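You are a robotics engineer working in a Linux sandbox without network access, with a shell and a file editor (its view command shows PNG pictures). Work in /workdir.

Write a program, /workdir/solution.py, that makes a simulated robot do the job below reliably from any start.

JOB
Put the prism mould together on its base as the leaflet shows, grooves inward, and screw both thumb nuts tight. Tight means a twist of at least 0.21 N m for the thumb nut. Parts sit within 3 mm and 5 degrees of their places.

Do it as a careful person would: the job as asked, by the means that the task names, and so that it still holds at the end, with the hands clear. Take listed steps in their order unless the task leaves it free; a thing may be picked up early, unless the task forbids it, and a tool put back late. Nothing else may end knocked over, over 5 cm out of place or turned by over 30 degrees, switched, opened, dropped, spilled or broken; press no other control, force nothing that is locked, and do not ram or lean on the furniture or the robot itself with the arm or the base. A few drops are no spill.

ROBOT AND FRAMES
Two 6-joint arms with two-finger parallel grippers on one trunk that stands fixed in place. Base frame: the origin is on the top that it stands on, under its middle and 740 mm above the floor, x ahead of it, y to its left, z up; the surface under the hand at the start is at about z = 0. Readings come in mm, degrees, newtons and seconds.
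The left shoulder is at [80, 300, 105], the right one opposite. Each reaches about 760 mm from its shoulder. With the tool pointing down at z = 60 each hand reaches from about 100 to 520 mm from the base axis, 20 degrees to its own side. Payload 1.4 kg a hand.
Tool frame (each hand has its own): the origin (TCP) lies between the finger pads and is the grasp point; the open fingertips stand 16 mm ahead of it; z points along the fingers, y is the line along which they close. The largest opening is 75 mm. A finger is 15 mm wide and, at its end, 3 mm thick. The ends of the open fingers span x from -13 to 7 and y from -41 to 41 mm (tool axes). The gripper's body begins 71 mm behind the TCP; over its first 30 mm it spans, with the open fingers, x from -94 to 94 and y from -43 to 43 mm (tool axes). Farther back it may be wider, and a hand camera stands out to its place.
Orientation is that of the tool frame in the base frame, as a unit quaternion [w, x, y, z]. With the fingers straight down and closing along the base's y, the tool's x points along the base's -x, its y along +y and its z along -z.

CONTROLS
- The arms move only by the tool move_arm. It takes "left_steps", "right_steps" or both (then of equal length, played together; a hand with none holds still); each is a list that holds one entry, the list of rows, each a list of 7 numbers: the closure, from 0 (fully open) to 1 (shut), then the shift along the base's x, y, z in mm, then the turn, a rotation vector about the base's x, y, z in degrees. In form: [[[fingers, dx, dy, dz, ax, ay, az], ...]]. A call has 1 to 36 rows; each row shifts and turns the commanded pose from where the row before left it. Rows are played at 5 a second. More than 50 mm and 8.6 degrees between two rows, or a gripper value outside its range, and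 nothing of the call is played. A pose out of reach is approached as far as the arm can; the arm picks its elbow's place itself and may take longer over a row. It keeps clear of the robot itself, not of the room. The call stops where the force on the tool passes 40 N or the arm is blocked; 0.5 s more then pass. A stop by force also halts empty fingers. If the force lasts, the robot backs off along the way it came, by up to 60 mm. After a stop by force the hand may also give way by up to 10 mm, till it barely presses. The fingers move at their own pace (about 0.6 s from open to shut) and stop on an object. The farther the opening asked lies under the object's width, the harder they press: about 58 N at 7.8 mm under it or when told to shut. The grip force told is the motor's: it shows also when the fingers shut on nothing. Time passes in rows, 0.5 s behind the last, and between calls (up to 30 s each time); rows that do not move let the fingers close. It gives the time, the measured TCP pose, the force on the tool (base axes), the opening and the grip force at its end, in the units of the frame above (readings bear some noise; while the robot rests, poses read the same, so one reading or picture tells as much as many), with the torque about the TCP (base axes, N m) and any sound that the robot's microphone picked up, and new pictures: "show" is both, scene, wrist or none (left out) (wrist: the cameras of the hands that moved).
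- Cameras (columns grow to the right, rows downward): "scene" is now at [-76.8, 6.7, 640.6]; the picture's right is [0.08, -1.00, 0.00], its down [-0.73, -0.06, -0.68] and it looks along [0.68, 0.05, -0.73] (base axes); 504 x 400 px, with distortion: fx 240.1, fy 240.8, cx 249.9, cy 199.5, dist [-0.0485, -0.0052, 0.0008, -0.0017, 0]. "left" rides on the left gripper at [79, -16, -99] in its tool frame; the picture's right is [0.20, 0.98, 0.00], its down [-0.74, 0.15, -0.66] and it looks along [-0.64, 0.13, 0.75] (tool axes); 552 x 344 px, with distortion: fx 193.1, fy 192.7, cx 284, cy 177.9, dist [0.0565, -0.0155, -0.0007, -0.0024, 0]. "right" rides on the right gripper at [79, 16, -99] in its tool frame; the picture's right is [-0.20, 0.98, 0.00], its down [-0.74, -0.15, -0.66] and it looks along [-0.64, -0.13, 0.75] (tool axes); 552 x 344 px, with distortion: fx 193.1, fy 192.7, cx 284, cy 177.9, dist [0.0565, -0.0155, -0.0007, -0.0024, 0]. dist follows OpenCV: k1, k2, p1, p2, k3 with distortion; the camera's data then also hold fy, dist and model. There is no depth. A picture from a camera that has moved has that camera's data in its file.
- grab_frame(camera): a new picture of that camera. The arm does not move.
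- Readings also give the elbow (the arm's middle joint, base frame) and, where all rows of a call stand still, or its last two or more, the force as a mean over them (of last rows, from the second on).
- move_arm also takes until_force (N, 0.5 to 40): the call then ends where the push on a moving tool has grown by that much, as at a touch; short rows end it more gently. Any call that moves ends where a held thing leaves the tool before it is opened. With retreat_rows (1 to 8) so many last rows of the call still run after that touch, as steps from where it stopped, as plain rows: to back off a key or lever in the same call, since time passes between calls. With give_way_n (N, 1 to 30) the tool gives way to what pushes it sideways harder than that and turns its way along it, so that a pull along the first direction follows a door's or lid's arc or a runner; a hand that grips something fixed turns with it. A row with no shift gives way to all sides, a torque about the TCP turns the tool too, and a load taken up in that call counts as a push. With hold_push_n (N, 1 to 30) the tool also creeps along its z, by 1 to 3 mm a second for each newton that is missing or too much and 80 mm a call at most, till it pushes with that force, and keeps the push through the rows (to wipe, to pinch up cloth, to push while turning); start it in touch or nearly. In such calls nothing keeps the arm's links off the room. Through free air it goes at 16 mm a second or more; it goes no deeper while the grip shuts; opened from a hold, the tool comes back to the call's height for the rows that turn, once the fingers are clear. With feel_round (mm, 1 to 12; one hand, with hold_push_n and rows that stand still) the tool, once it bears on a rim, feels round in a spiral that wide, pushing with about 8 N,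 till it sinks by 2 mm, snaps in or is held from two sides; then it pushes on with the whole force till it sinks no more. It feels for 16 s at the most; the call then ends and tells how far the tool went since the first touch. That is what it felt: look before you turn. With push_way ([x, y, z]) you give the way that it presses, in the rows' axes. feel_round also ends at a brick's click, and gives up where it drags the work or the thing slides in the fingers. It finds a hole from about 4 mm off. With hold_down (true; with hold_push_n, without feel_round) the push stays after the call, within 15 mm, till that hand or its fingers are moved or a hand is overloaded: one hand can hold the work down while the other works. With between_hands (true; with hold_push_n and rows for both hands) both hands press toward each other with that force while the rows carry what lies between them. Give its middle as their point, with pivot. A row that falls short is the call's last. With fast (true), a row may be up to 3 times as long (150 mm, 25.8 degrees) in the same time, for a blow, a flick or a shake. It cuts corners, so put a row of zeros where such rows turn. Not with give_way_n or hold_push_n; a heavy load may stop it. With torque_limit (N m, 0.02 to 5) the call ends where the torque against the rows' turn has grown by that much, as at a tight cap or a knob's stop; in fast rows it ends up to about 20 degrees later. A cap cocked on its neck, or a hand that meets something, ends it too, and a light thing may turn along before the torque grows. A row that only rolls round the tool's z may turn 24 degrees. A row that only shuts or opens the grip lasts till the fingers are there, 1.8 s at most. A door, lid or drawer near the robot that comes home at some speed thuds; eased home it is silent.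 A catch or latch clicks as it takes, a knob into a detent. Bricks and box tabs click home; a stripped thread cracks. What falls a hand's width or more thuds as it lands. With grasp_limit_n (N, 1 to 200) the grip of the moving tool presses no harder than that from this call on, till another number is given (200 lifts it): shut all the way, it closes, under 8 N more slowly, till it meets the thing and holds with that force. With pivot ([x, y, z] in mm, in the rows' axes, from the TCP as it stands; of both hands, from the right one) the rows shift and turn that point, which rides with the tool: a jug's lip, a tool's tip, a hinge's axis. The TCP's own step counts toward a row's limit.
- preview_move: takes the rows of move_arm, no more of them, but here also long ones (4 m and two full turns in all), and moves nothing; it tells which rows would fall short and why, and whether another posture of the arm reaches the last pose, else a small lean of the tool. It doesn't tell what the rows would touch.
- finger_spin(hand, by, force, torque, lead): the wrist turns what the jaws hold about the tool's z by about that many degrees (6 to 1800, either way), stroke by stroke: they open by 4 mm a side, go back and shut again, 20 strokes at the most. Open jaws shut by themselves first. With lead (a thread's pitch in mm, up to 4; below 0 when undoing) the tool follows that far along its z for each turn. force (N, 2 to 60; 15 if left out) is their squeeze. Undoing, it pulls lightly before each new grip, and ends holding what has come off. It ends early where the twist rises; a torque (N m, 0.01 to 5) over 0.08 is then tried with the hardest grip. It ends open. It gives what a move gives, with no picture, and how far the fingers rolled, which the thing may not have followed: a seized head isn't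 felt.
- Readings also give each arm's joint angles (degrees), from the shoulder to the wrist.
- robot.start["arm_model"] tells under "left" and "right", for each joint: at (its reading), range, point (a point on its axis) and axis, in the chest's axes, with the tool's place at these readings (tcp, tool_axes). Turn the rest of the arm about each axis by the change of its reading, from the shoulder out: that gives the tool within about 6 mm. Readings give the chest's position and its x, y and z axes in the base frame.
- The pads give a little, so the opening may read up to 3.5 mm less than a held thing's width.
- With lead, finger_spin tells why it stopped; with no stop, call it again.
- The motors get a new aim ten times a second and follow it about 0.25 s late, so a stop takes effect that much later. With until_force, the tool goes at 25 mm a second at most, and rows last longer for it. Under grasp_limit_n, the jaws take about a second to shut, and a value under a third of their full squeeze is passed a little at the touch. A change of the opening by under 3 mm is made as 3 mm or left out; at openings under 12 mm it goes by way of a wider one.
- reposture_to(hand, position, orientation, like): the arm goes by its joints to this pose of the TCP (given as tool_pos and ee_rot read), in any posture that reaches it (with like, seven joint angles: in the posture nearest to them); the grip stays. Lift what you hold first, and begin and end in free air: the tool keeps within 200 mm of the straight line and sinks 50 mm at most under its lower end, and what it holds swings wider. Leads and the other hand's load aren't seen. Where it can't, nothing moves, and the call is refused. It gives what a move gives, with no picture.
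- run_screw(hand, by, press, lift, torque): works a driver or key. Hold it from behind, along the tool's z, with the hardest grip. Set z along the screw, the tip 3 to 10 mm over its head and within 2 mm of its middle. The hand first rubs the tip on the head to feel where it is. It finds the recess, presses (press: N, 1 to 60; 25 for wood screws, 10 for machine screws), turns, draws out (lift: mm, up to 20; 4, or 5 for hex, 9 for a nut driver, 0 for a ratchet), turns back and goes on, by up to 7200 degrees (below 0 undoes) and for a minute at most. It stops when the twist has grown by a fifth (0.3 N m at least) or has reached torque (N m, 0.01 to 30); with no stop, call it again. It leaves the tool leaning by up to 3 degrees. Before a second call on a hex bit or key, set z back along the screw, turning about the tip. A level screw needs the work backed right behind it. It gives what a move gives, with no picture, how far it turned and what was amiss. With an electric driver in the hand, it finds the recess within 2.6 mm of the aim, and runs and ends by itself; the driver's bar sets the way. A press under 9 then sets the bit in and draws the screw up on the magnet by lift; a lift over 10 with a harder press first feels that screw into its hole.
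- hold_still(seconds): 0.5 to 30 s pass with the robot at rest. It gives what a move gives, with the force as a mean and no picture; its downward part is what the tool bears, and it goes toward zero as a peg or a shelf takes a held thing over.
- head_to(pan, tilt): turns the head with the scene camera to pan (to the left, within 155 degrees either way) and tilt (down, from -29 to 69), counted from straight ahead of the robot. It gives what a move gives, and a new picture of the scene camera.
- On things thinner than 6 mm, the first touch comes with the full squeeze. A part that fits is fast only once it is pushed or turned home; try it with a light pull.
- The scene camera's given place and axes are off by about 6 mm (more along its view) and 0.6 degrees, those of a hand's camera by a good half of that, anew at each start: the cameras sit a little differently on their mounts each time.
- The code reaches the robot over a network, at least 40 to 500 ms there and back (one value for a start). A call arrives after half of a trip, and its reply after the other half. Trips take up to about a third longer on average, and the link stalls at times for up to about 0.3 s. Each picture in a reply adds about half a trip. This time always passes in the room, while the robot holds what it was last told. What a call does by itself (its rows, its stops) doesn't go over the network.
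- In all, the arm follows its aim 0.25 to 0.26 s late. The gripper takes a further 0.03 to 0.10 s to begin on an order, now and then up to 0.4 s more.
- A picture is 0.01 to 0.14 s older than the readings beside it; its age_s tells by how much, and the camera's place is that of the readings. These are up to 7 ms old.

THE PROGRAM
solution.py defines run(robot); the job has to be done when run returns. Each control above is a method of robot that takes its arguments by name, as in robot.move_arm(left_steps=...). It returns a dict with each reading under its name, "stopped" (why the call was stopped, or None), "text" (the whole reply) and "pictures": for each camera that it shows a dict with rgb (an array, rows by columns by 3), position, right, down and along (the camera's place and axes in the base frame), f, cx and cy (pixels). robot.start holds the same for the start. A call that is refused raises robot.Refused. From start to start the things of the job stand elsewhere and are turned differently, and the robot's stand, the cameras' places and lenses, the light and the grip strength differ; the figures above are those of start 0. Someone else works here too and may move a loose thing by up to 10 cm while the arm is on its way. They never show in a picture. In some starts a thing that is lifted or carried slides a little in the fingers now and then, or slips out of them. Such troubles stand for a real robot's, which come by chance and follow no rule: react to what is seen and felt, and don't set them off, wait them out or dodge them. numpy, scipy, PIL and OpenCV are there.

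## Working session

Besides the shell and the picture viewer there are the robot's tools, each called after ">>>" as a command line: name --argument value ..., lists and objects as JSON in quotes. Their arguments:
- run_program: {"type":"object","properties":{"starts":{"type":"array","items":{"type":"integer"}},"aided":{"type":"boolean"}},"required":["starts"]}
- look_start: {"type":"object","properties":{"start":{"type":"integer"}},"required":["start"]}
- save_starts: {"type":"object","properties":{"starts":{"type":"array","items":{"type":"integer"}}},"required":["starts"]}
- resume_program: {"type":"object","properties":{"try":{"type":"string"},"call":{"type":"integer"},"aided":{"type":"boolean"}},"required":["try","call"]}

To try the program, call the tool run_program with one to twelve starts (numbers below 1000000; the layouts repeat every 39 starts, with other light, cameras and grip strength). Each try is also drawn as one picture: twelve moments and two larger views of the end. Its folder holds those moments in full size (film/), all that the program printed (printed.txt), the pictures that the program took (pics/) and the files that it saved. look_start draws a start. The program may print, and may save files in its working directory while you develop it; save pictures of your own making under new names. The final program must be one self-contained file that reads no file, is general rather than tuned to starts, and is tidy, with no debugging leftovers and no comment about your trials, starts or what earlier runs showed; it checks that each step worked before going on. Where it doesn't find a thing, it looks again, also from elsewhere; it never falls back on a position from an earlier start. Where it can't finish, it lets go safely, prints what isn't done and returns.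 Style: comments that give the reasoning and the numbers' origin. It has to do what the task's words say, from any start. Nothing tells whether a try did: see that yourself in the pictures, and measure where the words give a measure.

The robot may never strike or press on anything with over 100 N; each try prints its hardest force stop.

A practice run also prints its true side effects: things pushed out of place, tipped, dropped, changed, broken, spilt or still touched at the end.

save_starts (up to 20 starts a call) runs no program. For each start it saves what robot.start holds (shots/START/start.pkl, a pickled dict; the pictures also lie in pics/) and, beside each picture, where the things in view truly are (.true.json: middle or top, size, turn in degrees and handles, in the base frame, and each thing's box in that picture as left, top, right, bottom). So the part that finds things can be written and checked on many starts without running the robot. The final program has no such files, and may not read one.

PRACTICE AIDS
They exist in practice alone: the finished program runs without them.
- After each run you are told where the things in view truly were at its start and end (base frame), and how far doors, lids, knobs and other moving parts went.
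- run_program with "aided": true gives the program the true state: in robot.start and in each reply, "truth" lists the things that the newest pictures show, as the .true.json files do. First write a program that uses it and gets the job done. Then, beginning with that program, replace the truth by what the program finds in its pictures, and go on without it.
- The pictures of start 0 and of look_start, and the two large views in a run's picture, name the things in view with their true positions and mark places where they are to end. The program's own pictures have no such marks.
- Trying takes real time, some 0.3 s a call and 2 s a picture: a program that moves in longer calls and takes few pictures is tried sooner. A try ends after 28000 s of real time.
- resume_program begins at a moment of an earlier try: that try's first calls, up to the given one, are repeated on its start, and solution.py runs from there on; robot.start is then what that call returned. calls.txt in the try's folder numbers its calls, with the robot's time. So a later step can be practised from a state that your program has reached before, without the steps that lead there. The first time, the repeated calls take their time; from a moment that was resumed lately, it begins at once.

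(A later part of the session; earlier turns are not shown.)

```bash
cd /workdir; ls; wc -l src/*.py; cat build.sh; cat dev_stub.py
```

```text
__pycache__
build.sh
collect.py
dev.py
dev_stub.py
devrun.py
dropdata.py
drops.pkl
ds.py
dv.py
e1.py
ed.py
ef.py
ev.py
exp.py
kin.py
main.py
mock.py
mock2.py
mods.py
off.py
old
ov.py
pics
probe.py
rl.py
runs
sh.py
shots
sm.sh
solution.py
src
start0
t1.py
t10.py
t11.py
t12.py
t2.py
t20.py
t21.py
t22.py
t23.py
t24.py
t25.py
t26.py
t27.py
t28.py
t29.py
t3.py
t30.py
t31.py
t32.py
t33.py
t34.py
t35.py
t36.py
t37.py
t38.py
t39.py
t4.py
t5.py
t6.py
t7.py
t8.py
t9.py
tidy.py
tl.py
topple.py
v
z.py
   79 src/a_geometry.py
  211 src/b_shapes.py
  353 src/c_vision.py
   94 src/ca_search.py
  311 src/d_arm.py
  649 src/f_job.py
 1697 total
cd /workdir/src && cat $(LC_ALL=C ls *.py) > /workdir/main.py
import sys; sys.path.insert(0,'/workdir')
import devrun
def run(robot): devrun.go(robot)
```

```bash
cd /workdir; cat src/a_geometry.py src/b_shapes.py
```

```text
"""Assembles the prism mould: end plates, walls, hopper, collars, thumb nuts (the leaflet's order).

The parts fit with about 1.5 mm of lead-in, while the arms' readings are off by several
millimetres and degrees. So one Kalman filter holds the errors of both arms and cameras and the
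pose of every part, and each picture corrects it by matching the parts' edges. All moves are
planned in that corrected frame. Units are mm and degrees throughout.
"""
import itertools
from collections import namedtuple
from functools import partial

import cv2
import numpy as np
from scipy.spatial import ConvexHull
from scipy.spatial.transform import Rotation

RAD = np.pi / 180
inv = np.linalg.inv
norm = np.linalg.norm


class Trouble(Exception):
    """A step has not worked; the message says what was seen or felt."""


# ---------------------------------------------------------------------------- rigid motions

def turn(vector):
    """Rotation matrix (or a stack of them) of a rotation vector in degrees."""
    return Rotation.from_rotvec(np.array(vector, float), degrees=True).as_matrix()


def turn_vector(matrix):
    return Rotation.from_matrix(matrix).as_rotvec(degrees=True)


def pose(position=(0, 0, 0), rotation=np.eye(3)):
    T = np.eye(4)
    T[:3, :3], T[:3, 3] = rotation, position
    return T


def upright(x=0.0, y=0.0, z=0.0, yaw=0.0):
    return pose((x, y, z), turn((0, 0, yaw)))


def yaw_of(T):
    return np.arctan2(T[1, 0], T[0, 0]) / RAD


def carry(T, points):
    return np.asarray(points) @ T[:3, :3].T + T[:3, 3]


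def nudge(T, step):
    """T shifted by step[:3] and turned about its own origin by step[3:], in its parent's axes."""
    return pose(T[:3, 3] + step[:3], turn(step[3:]) @ T[:3, :3])


def step_between(A, B):
    """The step for which nudge(A, step) is B."""
    return np.r_[B[:3, 3] - A[:3, 3], turn_vector(B[:3, :3] @ A[:3, :3].T)]


def lifted(T, height):
    return upright(z=height) @ T


def twist_map(origin, axes=np.eye(3)):
    """Maps a small step about `origin`, in `axes`, to the same motion about the world's origin."""
    return np.block([[axes, np.cross(origin, axes.T).T * RAD], [np.zeros((3, 3)), axes]])


def corners(xs, ys, zs):
    return np.array(list(itertools.product(xs, ys, zs)), float)


FINGERS_DOWN = pose(rotation=np.diag([-1.0, 1.0, -1.0]))


# ---------------------------------------------------------------------------- the parts' shapes
# Sizes were measured by fitting these edges to hand-camera pictures. Each part's origin is the
# middle of its underside.

BASE_SIZE = 107.5, 135.0        # half its length and width
BASE_TOP = 10.0         # thickness of the base plate
FENCE_TOP = 20.0        # top of the holders that take the end plates
WALL_HEIGHT = 40.0      # of walls and end plates alike
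STUD_Y, STUD_TOP = 118.0, 102.0
PLATE_Y = 86.0          # middle of the holders' slots
GROOVES = (-75.0, -25.0, 25.0, 75.0)
HOPPER_HEIGHT, EAR_HEIGHT = 28.0, 8.0
COLLAR_HEIGHT, NUT_HEIGHT = 24.0, 16.0
THREAD, PITCH = 8.0, 1.25       # a nut slides down the stud's plain tip and has this far left to be screwed
TRAY_FLOOR = 4.0

# How a picture changes across an edge, going into the part: (brighter, greener, bluer).
ANY, BRIGHTER, DARKER = (0, 0, 0), (1, 0, 0), (-1, 0, 0)
LESS_GREEN, BLUER = (0, -1, 0), (0, 0, 1)
UP, NONE = (0, 0, 1), (0, 0, 0)


class Shape:
    """A part as points along its visible edges, and as boxes that hide what lies behind them."""
    SPACING = 2.0

    def __init__(self, slack):
        self._rows, self.boxes = [], []
        self.slack = slack      # how far its edges may seem off, as their chamfers catch the light

    def line(self, a, b, change=ANY, inward=NONE, face=NONE, radius=0.0):
        """An edge seen only from the side of `face`; with a radius, a cylinder's outline."""
        a, b = np.array(a, float), np.array(b, float)
        n = max(1, int(round(norm(b - a) / self.SPACING)))
        edge = self._rows[-1][-1] + 1 if self._rows else 0
        for u in (np.arange(n) + 0.5) / n:
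            self._rows.append([*(a + u * (b - a)), *((b - a) / n), *inward, *face, *change, radius, edge])

    def rim(self, points, z, change, skip=()):
        """The edges of a level face that lies to the left of the closed chain `points`."""
        points = np.c_[points, np.full(len(points), z)]
        for i, (a, b) in enumerate(zip(points, np.roll(points, -1, 0))):
            if i not in skip:
                self.line(a, b, change, np.cross(UP, b - a) / norm(b - a), UP)

    def rectangle(self, xs, ys, z, change, hole=False, skip=()):
        (x0, x1), (y0, y1) = sorted(xs), sorted(ys)
        self.rim([(x0, y0), (x1, y0), (x1, y1), (x0, y1)][::-1 if hole else 1], z, change, skip)

    def circle(self, y, z, radius, change, hole=False, sides=12, skip=()):
        angles = np.arange(sides) * 2 * np.pi / sides * (-1 if hole else 1)
        radius *= 2 / (1 + np.cos(np.pi / sides))       # the chords straddle the circle
        self.rim(np.c_[radius * np.cos(angles), y + radius * np.sin(angles)], z, change, skip)

    def foot(self, x, y, z=0.0):
        """The lower edges of a block with half sizes x and y."""
        for s in (1, -1):
            self.line((-x, s * y, z), (x, s * y, z), face=(0, s, 0))
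            self.line((s * x, -y, z), (s * x, y, z), face=(s, 0, 0))

    def cylinder(self, y, z0, z1, radius):
        for r in (radius, -radius):
            self.line((0, y, z0), (0, y, z1), radius=r)

    def solid(self, xs, ys, zs):
        self.boxes.append(np.sort(np.array([xs, ys, zs], float).T, 0))

    def finish(self, period=180):
        """`period` is the turn after which it looks the same from above."""
        rows, self.period = np.array(self._rows), period
        self.point, self.along, self.inward, self.face, self.change = np.split(rows[:, :15], 5, 1)
        self.radius, self.edge = rows[:, 15], rows[:, 16].astype(int)
        self.boxes = np.array(self.boxes).reshape(-1, 2, 3)
        self.top = np.flatnonzero(self.point[:, 2] == self.point[0, 2])      # the rim of the face drawn first
        return self


def base_shape():
    s = Shape(0.2)
    s.rectangle((-107.1, 107.1), (-134.3, 134.3), BASE_TOP, LESS_GREEN)
    s.solid((-107.5, 107.5), (-135, 135), (0, BASE_TOP))
    for v in (1, -1):
        s.cylinder(v * STUD_Y, 12, 74, 4.0)
        s.cylinder(v * STUD_Y, 84, 100.5, 3.85)
        s.circle(v * STUD_Y, 102.4, 3.0, ANY, sides=8)
        s.solid((-2.8, 2.8), (v * STUD_Y - 2.8, v * STUD_Y + 2.8), (BASE_TOP, STUD_TOP))
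        for u in (1, -1):       # a holder: inner fence, outer fence, end stop
            s.rectangle((u * 83.6, u * 103.2), (v * 73.55, v * 78.15), FENCE_TOP, BRIGHTER)
            s.rectangle((u * 70.1, u * 103.2), (v * 94.0, v * 98.5), FENCE_TOP, BRIGHTER)
            s.rectangle((u * 96.9, u * 101.6), (v * 79.5, v * 93), FENCE_TOP, BRIGHTER, skip=(0, 2))
            for x, ys in ((84, (73, 79)), (70.5, (93, 99.5)), (96, (79, 93))):
                s.solid((u * x, u * 103.5), (v * ys[0], v * ys[1]), (BASE_TOP, FENCE_TOP))
    return s.finish()


def plate_shape():
    """The grooves are on the -y side, 11 wide and 4 deep, and flare out at the top."""
    s = Shape(0.22)
    top = [(94.8, 5.85), (-94.8, 5.85), (-94.8, -6)]
    for x in GROOVES:
        top += [(x - 6.8, -6), (x - 6.8, -1.75), (x + 6.8, -1.75), (x + 6.8, -6)]
    s.rim(top + [(94.8, -6)], WALL_HEIGHT, BRIGHTER, skip=range(3, 19, 2))
    for x, u in itertools.product(GROOVES, (1, -1)):    # a flare that faces the camera is as bright as the top
        for half, z, face in ((6.9, WALL_HEIGHT, u), (5.5, WALL_HEIGHT - 1.6, -u)):
            s.line((x + u * half, -6, z), (x + u * half, -2, z), BRIGHTER, (u, 0, 0), (face, 0, 0))
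    s.solid((-95, 95), (-2, 6), (0, WALL_HEIGHT))
    s.line((-95, 6, 0), (95, 6, 0), face=(0, 1, 0))
    lands = np.r_[-95, np.add.outer(GROOVES, (-5.4, 5.4)).ravel(), 95].reshape(-1, 2)
    for x0, x1 in lands:
        s.solid((x0, x1), (-6, 0), (0, WALL_HEIGHT - 2.5))
        s.line((x0, -6, 0), (x1, -6, 0), face=(0, -1, 0))
        for x in (x0, x1):
            s.line((x, -6, 2), (x, -6, 36), face=(0, -1, 0))
    for x in (-95, 95):
        s.line((x, 6, 2), (x, 6, 38), face=(0, 1, 0))
    return s.finish()


def wall_shape():
    s = Shape(0.35)
    s.rectangle((-82.7, 82.7), (-4.25, 4.25), WALL_HEIGHT, BRIGHTER)
    s.foot(83.5, 5)
    for x, y, _ in corners((-83.5, 83.5), (-5, 5), [0]):
        s.line((x, y, 2), (x, y, 38))
    s.solid((-83.5, 83.5), (-5, 5), (0, WALL_HEIGHT))
    return s.finish()


def fallen_wall_shape():
    """A wall on its side, with its top toward +y."""
    s = Shape(0.35)
    s.rectangle((-82.7, 82.7), (-19.3, 19.3), 10, BRIGHTER)
    s.foot(83.5, 20)
    s.solid((-83.5, 83.5), (-20, 20), (0, 10))
    return s.finish()


def hopper_shape():
    """A frame of 5 mm walls with two dividers along y, and an ear for each stud."""
    s = Shape(0.12)
    s.rectangle((-75, 75), (-85, 85), HOPPER_HEIGHT, BLUER)
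    for xs in ((-70, -27.5), (-22.5, 22.5), (27.5, 70)):
        s.rectangle(xs, (-80, 80), HOPPER_HEIGHT, BLUER, hole=True)
    for v in (1, -1):
        s.solid((v * 70, v * 75), (-85, 85), (0, HOPPER_HEIGHT))
        s.solid((v * 22.5, v * 27.5), (-85, 85), (0, HOPPER_HEIGHT))
        s.solid((-75, 75), (v * 80, v * 85), (0, HOPPER_HEIGHT))
        s.solid((-13, 13), (v * 85, v * 130), (0, EAR_HEIGHT))
        s.circle(v * STUD_Y, EAR_HEIGHT, 4.65, BLUER, hole=True, sides=10)
        s.circle(v * STUD_Y, EAR_HEIGHT, 14, BLUER, skip=range(7, 11) if v > 0 else range(1, 5))
        s.line((v * 75, -85, 0), (v * 75, 85, 0), BLUER, (0, 0, 1), (v, 0, 0))
        for u in (1, -1):
            s.line((u * 13, v * 86, EAR_HEIGHT), (u * 13, v * 110, EAR_HEIGHT), BLUER, (-u, 0, 0), UP)
            s.line((u * 13, v * 85, 0), (u * 75, v * 85, 0), BLUER, (0, 0, 1), (0, v, 0))
    return s.finish()


def ring_shape(radius, bore, height, hub=0.0):
    """A collar, or a nut, whose wide head stands on a hub that can't be seen from above."""
    s = Shape(0.15)
    s.circle(0, height, radius, BRIGHTER, sides=16)
    s.circle(0, height, bore, BRIGHTER, hole=True, sides=10)
    if not hub:
        s.cylinder(0, 1, height - 1, radius)
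    for a in np.arange(16) * 22.5:
        out, side, up = turn((0, 0, a)).T
        s.line(radius * (0.99 * out - 0.2 * side) + hub * up, radius * (0.99 * out + 0.2 * side) + hub * up, face=out)
    for a in (25 * RAD, 45 * RAD, 65 * RAD):
        x, y = radius * np.cos(a), radius * np.sin(a)
        s.solid((-x, x), (-y, y), (hub, height))
    return s.finish(1)


SHAPES = {'base': base_shape(), 'plate': plate_shape(), 'wall': wall_shape(), 'hopper': hopper_shape(),
          'collar': ring_shape(11.0, 4.55, COLLAR_HEIGHT), 'nut': ring_shape(13.8, 4.2, NUT_HEIGHT, 5.15),
          'fallen wall': fallen_wall_shape()}
STOOD_UP = pose((0, -20, 5), turn((-90, 0, 0)))      # a wall's own frame in that of the fallen wall

# A finger is a wedge. In tool axes, with y counted outward from its pad: the chain of its outer
# front edge from the tip back, and the edge of the pad that lies away from the camera.
FINGER_FRONT = np.array([(6.35, 3.03, 13.42), (6.63, 7.5, -12.37), (6.8, 24.98, -54.55), (6.35, 25.22, -61.87)])
FINGER_BACK = np.array([(-8.18, -0.34, 11.34), (-56.4, 2.63, -42.4)])
FINGER_TIP = np.array([8.17, -0.31, 14.53])
FULL_OPENING = 75.0
HEEL = corners((-94, -60), (-45, 45), (-47, -70))       # behind the fingers, where the camera can't see it


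def finger_shape(camera_side):
    """The outline of the fully open fingers; it shows the filter where the camera sits."""
    s = Shape(0.0)
    for v in (1, -1):
        tip, *front, back0, back1 = (np.vstack([FINGER_TIP, FINGER_FRONT, FINGER_BACK])
                                     + (0, FULL_OPENING / 2, 0)) * (1, v, 1)
        for a, b in list(zip(front, front[1:]))[:3 if v == camera_side else 2]:
            s.line(a + 0.1 * (b - a), a + 0.87 * (b - a), DARKER, (0, -v, 0))
        s.line(back0 + 0.05 * (back1 - back0), back0 + 0.7 * (back1 - back0), DARKER, (0, v, 0))
        s.line(tip, front[0], DARKER, (0, 0, -1))
    return s.finish()


def gripper_pieces(opening):
    """Convex pieces that enclose the fingers, their carriages and the gripper's body."""
    w = opening / 2
    pieces = [corners((-94, -6), (-45, 45), (-70, -95)), corners((-70, 7), (-w - 26, w + 26), (-61, -72))]
    for v in (1, -1):
        tip, knee, shoulder, root = (corners((7, back), (v * w, v * (w + thick)), [z]) for back, thick, z in
                                     ((-8, 3, 16), (-29, 7.5, -12), (-66, 25, -54), (-70, 25, -62)))
        pieces += [np.vstack([tip, knee]), np.vstack([knee, shoulder, root])]
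    return pieces
```

```bash
cd /workdir; cat src/c_vision.py src/ca_search.py
```

```text
# ---------------------------------------------------------------------------- the filter

class Belief:
    """Mean and covariance of everything that is not known exactly."""

    def __init__(self):
        self.x, self.P = np.zeros(0), np.zeros((0, 0))

    def add(self, sigmas):
        n, k = len(self.x), len(sigmas)
        self.x, self.P = np.r_[self.x, np.zeros(k)], np.pad(self.P, (0, k))
        self.loosen(slice(n, n + k), sigmas)
        return slice(n, n + k)

    def loosen(self, slot, sigmas, keep=1.0):
        """Keeps that share of what is known about `slot` and adds new doubt."""
        self.x[slot] *= keep
        self.P[slot, :] *= keep
        self.P[:, slot] *= keep
        self.P[slot, slot] += np.diag(np.square(sigmas))

    def posterior(self, H, weight, value):
        """Mean and covariance if H @ (x - self.x) were measured as `value`."""
        HW = H.T * weight
        P = np.linalg.solve(np.eye(len(self.x)) + self.P @ (HW @ H), self.P)
        return self.x + P @ (HW @ value), (P + P.T) / 2


class Thing:
    """A part or camera with an uncertain pose in its parent: the world (None), a hand or the base."""

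    def __init__(self, belief, kind, anchor, sigmas, parent=None, shape=None):
        self.belief, self.kind, self.anchor, self.parent = belief, kind, anchor, parent
        self.own_shape = shape
        self.slot = belief.add(sigmas)
        self.match, self.marks = 0.0, 0     # how well and with how many points the last picture showed it

    def frame(self, x):
        """Its pose in the world for state x, and how that moves with x (as a twist at the origin)."""
        above, G = self.parent.frame(x) if self.parent else (np.eye(4), np.zeros((6, len(x))))
        T = above @ nudge(self.anchor, x[self.slot])
        G[:, self.slot] += twist_map(T[:3, 3], above[:3, :3])
        return T, G

    @property
    def pose(self):
        return self.frame(self.belief.x)[0]

    @property
    def shape(self):
        return self.own_shape or SHAPES[self.kind]

    @property
    def enough(self):
        """The share of its edges that a picture must show. Less will do in a hand, which feels that it is there."""
        return 0.3 if isinstance(self.parent, Arm) else 0.45

    @property
    def local(self):
        return nudge(self.anchor, self.belief.x[self.slot])

    def put(self, anchor, sigmas, parent=None):
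        """Forgets the old pose for a new one."""
        self.anchor, self.parent = anchor, parent
        self.belief.loosen(self.slot, sigmas, keep=0)

    def hand_over(self, parent, sigmas):
        """Lets it ride with a new parent from here on, keeping what is known of their relation."""
        b = self.belief
        T, G = self.frame(b.x)
        above, G_above = parent.frame(b.x) if parent else (np.eye(4), 0)
        F = np.eye(len(b.x))
        F[self.slot] = inv(twist_map(T[:3, 3], above[:3, :3])) @ (G - G_above)
        b.P, b.x[self.slot] = F @ b.P @ F.T, 0
        self.anchor, self.parent = inv(above) @ T, parent
        b.loosen(self.slot, sigmas)

    def constrain(self, local, sigmas):
        """Tells the filter that contact holds it at this pose in its parent, to within `sigmas`."""
        b = self.belief
        b.x, b.P = b.posterior(np.eye(len(b.x))[self.slot], np.power(sigmas, -2.0), step_between(self.local, local))


# ---------------------------------------------------------------------------- matching edges

def hidden_by(boxes, eye, points):
    """Which points lie behind one of the boxes (shrunk a little, so that their own edges show)."""
    rays = points - eye
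    rays = 1 / np.where(np.abs(rays) < 1e-9, 1e-9, rays)[:, None]
    t0, t1 = (boxes[:, 0] + 0.45 - eye) * rays, (boxes[:, 1] - 0.45 - eye) * rays
    enter, leave = np.minimum(t0, t1).max(2), np.maximum(t0, t1).min(2)
    return ((enter < leave) & (enter < 1) & (leave > 0)).any(1)


def channels_of(rgb):
    r, g, b = cv2.split(cv2.GaussianBlur(rgb.astype(np.float32), (0, 0), 0.5))
    return np.dstack([(r + g + b) / 3, 2 * g - r - b, b - r])


def edge_strength(gradient, change, other=0.35):
    """The expected change counts in full; any other change counts less, since light varies."""
    size = norm(gradient, axis=-1)
    return np.where(change.any(-1), np.maximum((gradient * change).sum(-1), other * size), size)


class EdgeMaps(dict):
    """By (sector, *change): a map, 0 to 1, of the edges whose normal points into that sixteenth of the circle."""

    def __init__(self, channels, blocked, other=0.35):
        smooth = cv2.GaussianBlur(channels, (0, 0), 0.8)
        self.du, self.dv, self.blocked = cv2.Sobel(smooth, -1, 1, 0) / 4, cv2.Sobel(smooth, -1, 0, 1) / 4, blocked
        self.other = other

    def __missing__(self, key):
        sector, *change = key
        c, s = np.float32([np.cos(sector * np.pi / 8), np.sin(sector * np.pi / 8)])
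        across, along = c * self.du + s * self.dv, c * self.dv - s * self.du
        clear = np.maximum(edge_strength(across, np.float32(change), self.other) - norm(along, axis=2), 0)
        self[key] = cv2.dilate(clear ** 2 / (clear ** 2 + 50) * (self.blocked == 0), np.ones((3, 3)))
        return self[key]


def sectors(normals):
    return np.round(np.arctan2(normals[:, 1], normals[:, 0]) / (np.pi / 8)).astype(int) % 16


class Marks:
    """The edge points that a picture should show: owner, edge, world point, pixel, normal, change."""

    def __init__(self, **columns):
        self.__dict__.update(columns)

    def __len__(self):
        return len(self.owner)

    def only(self, which):
        return Marks(**{name: column[which] for name, column in vars(self).items()})


Fit = namedtuple('Fit', 'x P marks trust score')


class View:
    """One picture, with the camera that took it and the things that may be in it."""

    def __init__(self, picture, camera, things):
        self.camera, self.things, self.belief = camera, things, camera.belief
        self.focal = np.array([picture['f'], picture['fy']])
        self.centre = np.array([picture['cx'], picture['cy']]) - 0.5    # pixel centres are integers here
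        self.dist = picture['dist']
        self.rgb = picture['rgb']
        self.channels = channels_of(self.rgb)
        self.blocked = np.zeros(self.rgb.shape[:2], np.uint8)
        self.maps = EdgeMaps(self.channels, self.blocked)

    def project(self, points):
        """Pixels of points in camera axes; those far outside the lens model land off the picture."""
        depth = np.maximum(points[..., 2], 1e-3)
        x, y = points[..., 0] / depth, points[..., 1] / depth
        k1, k2, p1, p2, _ = self.dist
        r = np.minimum(x * x + y * y, 3.6)
        gain = 1 + r * (k1 + r * k2)
        u, v = x * gain + 2 * p1 * x * y + p2 * (r + 2 * x * x), y * gain + p1 * (r + 2 * y * y) + 2 * p2 * x * y
        return np.clip(np.stack([u, v], -1), -20, 20) * self.focal + self.centre

    def block(self, points, margin):
        """Leaves out the part of the picture that a convex piece (in camera axes) covers."""
        outline = cv2.convexHull(self.project(points).round().astype(np.int32))
        cv2.fillConvexPoly(self.blocked, outline, 1)
        cv2.polylines(self.blocked, [outline], True, 1, 2 * margin + 1)

    def free(self, pixels):
        height, width = self.blocked.shape
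        u, v = np.moveaxis(pixels.round().astype(int), -1, 0)
        inside = (u > 3) & (u < width - 4) & (v > 4) & (v < height - 4)
        return inside & (self.blocked[v.clip(0, height - 1), u.clip(0, width - 1)] == 0)

    def marks(self, wanted, x, spacing=3.0):
        """The visible edge points of the wanted things for state x, about `spacing` pixels apart."""
        eye = self.camera.frame(x)[0]
        poses = {thing: thing.frame(x)[0] for thing in {*self.things, *wanted}}
        columns = []
        for i, thing in enumerate(wanted):
            s, T = thing.shape, inv(eye) @ poses[thing]
            sight = inv(T)[:3, 3] - s.point
            side = np.cross(s.along, sight)
            side /= norm(side, axis=1, keepdims=True) + 1e-9
            level = np.cross(side, s.along) / norm(s.along, axis=1, keepdims=True)
            sine = np.minimum(np.abs(s.radius) / ((sight * level).sum(1) + 1e-9), 0.99)[:, None]
            point = s.point + s.radius[:, None] * side * np.sqrt(1 - sine ** 2) + np.abs(s.radius)[:, None] * sine * level
            pixel = self.project(carry(T, point))
            along = self.project(carry(T, point + s.along)) - pixel
            length = norm(along, axis=1) + 1e-9
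            normal = along[:, ::-1] * (-1, 1) / length[:, None]
            normal[((self.project(carry(T, point + 0.1 * s.inward)) - pixel) * normal).sum(1) < 0] *= -1
            keep = ~s.face.any(1) | ((s.face * sight).sum(1) > 0.05 * norm(sight, axis=1))
            keep &= np.arange(len(pixel)) * 0.618 % 1 < length / spacing      # thins them out evenly
            if thing.kind != 'fingers':
                keep &= self.free(pixel)
            # Edges against the floor have shadows and mirror images beside them.
            slack = np.hypot(0.2, (s.slack + 0.25 * ~s.change.any(1) * (s.radius == 0)) * self.focal[0] / norm(sight, axis=1))
            columns.append([c[keep] for c in (np.full(len(pixel), i), s.edge + 1000 * i,
                                              carry(poses[thing], point), pixel, normal, s.change, slack)])
        m = Marks(**dict(zip(('owner', 'edge', 'point', 'pixel', 'normal', 'change', 'slack'),
                             map(np.concatenate, zip(*columns)))))
        for thing in self.things:
            back = inv(poses[thing])
            m = m.only(~hidden_by(thing.shape.boxes, carry(back, eye[:3, 3]), carry(back, m.point)))
        return m

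    def slopes(self, wanted, m, x):
        """How far each mark moves along its normal, in pixels, per unit of the state."""
        eye, G_eye = self.camera.frame(x)
        g = np.stack([((self.project(carry(inv(eye), m.point + 0.01 * e)) - m.pixel) * m.normal).sum(1) / 0.01
                      for e in np.eye(3)], 1)
        rows, H = np.c_[g, np.cross(m.point, g) * RAD], np.zeros((len(m), len(x)))
        for i, thing in enumerate(wanted):
            H[m.owner == i] = rows[m.owner == i] @ (thing.frame(x)[1] - G_eye)
        return H

    def edges(self, m, reach):
        """Offsets and strengths of the four clearest edges along each mark's normal."""
        offsets = np.arange(-reach - 1.5, reach + 1.6, 0.5)
        profile = 0
        for k in (-1, 0, 1):
            at = m.pixel[:, None] + offsets[:, None] * m.normal[:, None] + k * (m.normal[:, None, ::-1] * (-1, 1))
            profile += cv2.remap(self.channels, at.astype(np.float32), None, cv2.INTER_CUBIC,
                                 borderMode=cv2.BORDER_REPLICATE) / 3
        g = edge_strength((profile[:, 4:] + profile[:, 3:-1] - profile[:, 1:-3] - profile[:, :-4]) / 3,
                          m.change[:, None])
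        before, here, after = g[:, :-2], g[:, 1:-1], g[:, 2:]
        peak = np.where((here > before) & (here >= after) & (here > 2), here, 0)
        where = offsets[3:-3] + np.clip(0.25 * (before - after) / np.minimum(before - 2 * here + after, -1e-6), -1, 1)
        best = np.argsort(-peak, 1)[:, :4]
        return np.take_along_axis(where, best, 1), np.take_along_axis(peak, best, 1)

    def fit(self, wanted, x, reaches):
        """Pulls the things' edges onto the picture's, from ever closer, starting at state x."""
        b = self.belief
        expected = len(self.marks(wanted, b.x))
        for reach in reaches:
            m = self.marks(wanted, x)
            if not len(m):
                return Fit(b.x, b.P, m, np.zeros(0), 0.0)
            H, start, each = self.slopes(wanted, m, x), x, np.arange(len(m))
            offset, strength = self.edges(m, reach)
            merit = strength ** 2 / (strength ** 2 + 25) * (strength / (strength.max(1, keepdims=True) + 1e-6)) ** 0.7
            for width in (reach / 2, reach / 3, reach / 3.5):
                score = merit * np.exp(-0.5 * ((offset - (H @ (x - start))[:, None]) / width) ** 2)
                pick = score.argmax(1)
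                trust = score[each, pick] / (score[each, pick] + 0.1)
                # A point is good to 0.3 px, but a whole edge can be off by its slack, however long it is.
                weight = trust / (0.3 ** 2 + m.slack ** 2 * np.bincount(m.edge, trust)[m.edge]) / max(1, width) ** 2
                value = offset[each, pick] + H @ (start - b.x)
                x, P = b.posterior(H, weight, value)
        moved = H @ (x - b.x)
        surprise = moved * weight @ (value - moved)     # the squared distance from the belief, in its sigmas
        # A state gains nothing by bringing more edges into sight.
        return Fit(x, P, m, trust, (trust - 0.3).mean() * min(len(m), expected) - 0.25 * surprise)

    def guesses(self, group, count):
        """States to start a fit from: the best of a grid over what is most in doubt. Also that doubt in pixels."""
        b = self.belief
        m = self.marks(group, b.x)
        m = m.only(slice(None, None, 1 + len(m) // 250))
        if len(m) < 8:
            return [b.x], 0.0
        values, vectors = np.linalg.eigh(b.P)
        root = vectors * np.sqrt(np.maximum(values, 0))
        slopes = self.slopes(group, m, b.x) @ root
        ways = np.linalg.svd(slopes, full_matrices=False)[2][:4]
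        # Sliding along a bar moves only a few marks, so the spread is taken from those that move most.
        spread = np.percentile(np.abs(slopes @ ways.T), 92, axis=0) + 1e-6
        if spread.max() < 1.2:
            return [b.x], spread.max()
        pitch = 2.0
        while np.prod(2 * (3 * spread // pitch) + 1) > 12000:
            pitch *= 1.15
        grid = np.array(list(itertools.product(*(np.arange(-n, n + 1) for n in 3 * spread // pitch))))
        grid = grid[norm(grid * pitch / spread, axis=1) < 3.6]
        steps = grid * pitch / spread @ ways @ root.T

        eye, G_eye = self.camera.frame(b.x)
        pivot = m.point.mean(0)
        move = steps @ (inv(twist_map(pivot)) @ (group[0].frame(b.x)[1] - G_eye)).T
        moved = (m.point - pivot) @ turn(move[:, 3:]).transpose(0, 2, 1) + pivot + move[:, None, :3]
        u, v = np.moveaxis(self.project(carry(inv(eye), moved)).round().astype(int), -1, 0)
        u, v = u.clip(0, self.rgb.shape[1] - 1), v.clip(0, self.rgb.shape[0] - 1)
        sector = sectors(m.normal)
        groups, group = np.unique(np.c_[np.where(m.change.any(1), sector, sector % 8), m.change], axis=0, return_inverse=True)
        score = np.zeros(len(steps))
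        for k, key in enumerate(groups):
            near = cv2.GaussianBlur(self.maps[tuple(key)], (0, 0), 0.7 * pitch)
            score += near[v[:, group.ravel() == k], u[:, group.ravel() == k]].sum(1)
        chosen = []
        for _ in range(count):
            chosen.append(score.argmax())
            score[np.abs(grid - grid[chosen[-1]]).max(1) < 2.5] = -1
        return [b.x + steps[k] for k in dict.fromkeys(chosen)], spread.max()

    def best_fit(self, group):
        starts, doubt = self.guesses(group, 5)
        reaches = (8, 5, 3, 2) if doubt > 12 else (5, 3, 2) if doubt > 1.2 else (3, 2)
        best = max((self.fit(group, x, reaches) for x in starts), key=lambda fit: fit.score)
        while doubt > 1.2:      # edges that were out of reach at first may be caught from there
            again = self.fit(group, best.x, reaches)
            if again.score < best.score + 2:
                break
            best = again
        return best

    def face(self, thing):
        """Turns a thing end for end if it fits the picture better that way; gives whether it did."""
        anchor = thing.anchor
        score = self.best_fit([thing]).score
        thing.anchor = anchor @ upright(yaw=180)
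        other = self.best_fit([thing]).score
        print('      face', round(score, 1), round(other, 1))
        if other <= score:
            thing.anchor = anchor
        return other > score

    def correct(self, groups, jolts=()):
        """Corrects the belief by the groups of things whose edges are found; gives the things in these.

        A group moves with its first thing. `jolts` tells, for such things as may have been pushed or
        have slid, by how much that might be.
        """
        b, found = self.belief, []
        x, P = b.x.copy(), b.P.copy()
        # Which edge is which gets settled group by group, best seen first; then all count together.
        for group in sorted(groups, key=lambda g: -len(self.marks(g, x)) * (1 + 3 * (g[0].kind == 'base'))):
            first = group[0]
            fit, jolt = self.best_fit(group), np.zeros(6)
            if first in jolts:
                calm = b.P.copy()
                b.loosen(first.slot, jolts[first])
                other, b.P = self.best_fit(group), calm
                if other.score > fit.score + 3 + 0.02 * len(fit.marks):
                    print('      jolt', first.kind, other.x[first.slot] - b.x[first.slot], round(fit.score, 1), round(other.score, 1))
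                    fit, jolt = other, jolts[first]
            for i, thing in enumerate(group):
                trust = fit.trust[fit.marks.owner == i]
                thing.marks, thing.match = len(trust), trust.sum() / max(len(trust), 1)
            if len(fit.marks) >= 12 and fit.trust.mean() > (0.45 if first.kind == 'fingers' else first.enough):
                found += group
                b.x, b.P = fit.x.copy(), fit.P.copy()
                P[first.slot, first.slot] += np.diag(np.square(jolt))
        start, b.x, b.P = b.x, x, P
        if found:
            b.x, b.P = self.fit(found, start, (2.5, 2))[:2]
        return found


# ---------------------------------------------------------------------------- finding parts

# A part's top as pictures show it: the change across its rim, the score that its rim gets at least,
# and, as logarithms of ratios to the table's green, its least brightness and its range of red over blue.
Looks = namedtuple('Looks', 'count change score brightness tint')
LOOKS = {
    'base': Looks(1, (0, -2, 0), 0.55, -0.45, (-0.12, 0.12)),
    'hopper': Looks(1, (1, 0, 1), 0.6, -0.6, (-0.9, -0.25)),
    'plate': Looks(2, (0.7, 0, -0.7), 0.7, -0.45, (0.13, 0.4)),
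    'wall': Looks(4, (0.7, 0, 0), 0.78, -0.1, (-0.15, 0.13)),
    'fallen wall': Looks(0, (0.7, 0, 0), 0.55, -0.3, (-0.15, 0.13)),
    'nut': Looks(2, (0.5, 0, -0.7), 0.7, -0.5, (0.45, 1.5)),
    'collar': Looks(2, (0.5, 0, 0), 0.8, 0.25, (-0.15, 0.2)),
}


class Search:
    """Looks all over the table, in one view, for parts whose places are unknown."""
    CELL = 2.0
    X, Y = np.meshgrid(np.arange(20, 540, CELL), np.arange(-560, 580, CELL))     # what the arms can reach

    def __init__(self, view):
        self.view = view
        rgb, free = self.plan(0)
        r, g, b = (rgb[free] + 1.0).T
        self.table = np.median(rgb[free][(g * g > 1.22 * r * b) & (g > 60)], 0)

    def cover(self, things):
        """What a known part fills in the picture is no other part.

        Others may stand on the base, but from as low as a hand its rim would pass for a wall.
        """
        for thing in things:
            for box in thing.shape.boxes[int(thing.kind == 'base' and self.view.camera.parent is None):]:
                self.view.block(carry(inv(self.view.camera.pose) @ thing.pose, corners(*box.T)), 1)

    def sample(self, points):
        """The picture's colours at a grid of world points, and which of these points are in view."""
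        pixels = self.view.project(carry(inv(self.view.camera.pose), points))
        return cv2.remap(self.view.rgb, pixels.astype(np.float32), None, cv2.INTER_LINEAR), self.view.free(pixels)

    def plan(self, height):
        """The picture as it would be from straight above, if all things were that high."""
        return self.sample(np.dstack([self.X, self.Y, np.full_like(self.X, height)]))

    def compare(self, rgb):
        """Brightness and tint (see LOOKS) of colours, and whether they are about as green as the table."""
        r, g, b = np.moveaxis(np.log((rgb + 1.0) / self.table), -1, 0)
        return (r + g + b) / 3, r - b, (2 * g - r - b > -0.12) & (np.abs(r - b) < 0.3)

    def around(self, shape, T, inset):
        """Compares the colours at a distance inside the rim of a part's top (negative: outside)."""
        return self.compare(self.sample(carry(T, shape.point[shape.top] + inset * shape.inward[shape.top])[None])[0])

    def outlines(self, shape, change):
        """Yields the scores and poses at which the rim of a shape's top shows in the plan, best first."""
        rim = shape.top[::1 + len(shape.top) // 70]
        points, reach = shape.point[rim], norm(shape.point[rim, :2], axis=1).max()
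        rgb, free = self.plan(points[0, 2] + TRAY_FLOOR / 2)
        maps, pad = EdgeMaps(channels_of(rgb), ~free, other=0), int(reach / self.CELL) + 2
        # What is hidden counts as a third of an edge, so a part may be hidden in part but not wholly.
        maps = [np.pad(np.where(free, maps[(sector, *change)], 0.33), pad) for sector in range(16)]
        best, yaws = np.zeros((2, *free.shape))
        for yaw in np.arange(0, shape.period, 5 / reach / RAD):     # steps that move its ends by 5 mm
            R, score = turn((0, 0, yaw)), 0
            for (u, v, _), k in zip(np.round(points @ R.T / self.CELL).astype(int) + pad, sectors(shape.inward[rim] @ R.T)):
                score += maps[k][v:v + free.shape[0], u:u + free.shape[1]]
            yaws[score > best], best = yaw, np.maximum(score, best)
        smooth = cv2.GaussianBlur(best, (0, 0), 1)       # has its peaks in the middle of flat tops
        while True:
            k = np.unravel_index(smooth.argmax(), smooth.shape)
            T = upright(self.X[k], self.Y[k], TRAY_FLOOR / 2, yaws[k])
            yield best[k] / len(rim), T
            away = np.abs(carry(inv(T), np.dstack([self.X, self.Y, self.X])))[..., :2]
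            smooth[(away < np.abs(points[:, :2]).max(0) + 10).all(2)] = 0

    def find(self, kind):
        """Yields the poses of parts of this kind, the clearest first, on the table or in a tray."""
        shape, looks = SHAPES[kind], LOOKS[kind]
        for score, T in itertools.islice(self.outlines(shape, looks.change), 25):
            brightness, tint, _ = map(np.median, self.around(shape, T, 2.5))
            beside, _, green = self.around(shape, T, -12)
            if (score > looks.score and brightness > looks.brightness and looks.tint[0] < tint < looks.tint[1]
                    and np.percentile(beside, 70) < 0.3):        # brighter than that is the leaflet's paper
                yield upright(*T[:2, 3], 0 if kind == 'base' or green.mean() > 0.6 else TRAY_FLOOR, yaw_of(T))

    def meeting_place(self):
        """A bare spot between the arms. Nearer than 130 mm to the mast, the robot won't let a hand go."""
        room = self.CELL * cv2.distanceTransform(cv2.medianBlur(np.uint8(self.compare(self.plan(0)[0])[2]), 5), cv2.DIST_L2, 3)
        worth = np.minimum(room, 40) - 0.3 * np.abs(self.X - 150) - 0.1 * np.abs(self.Y) - 99 * (self.X < 130)
        k = np.unravel_index(worth.argmax(), worth.shape)
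        return upright(self.X[k], self.Y[k])
```

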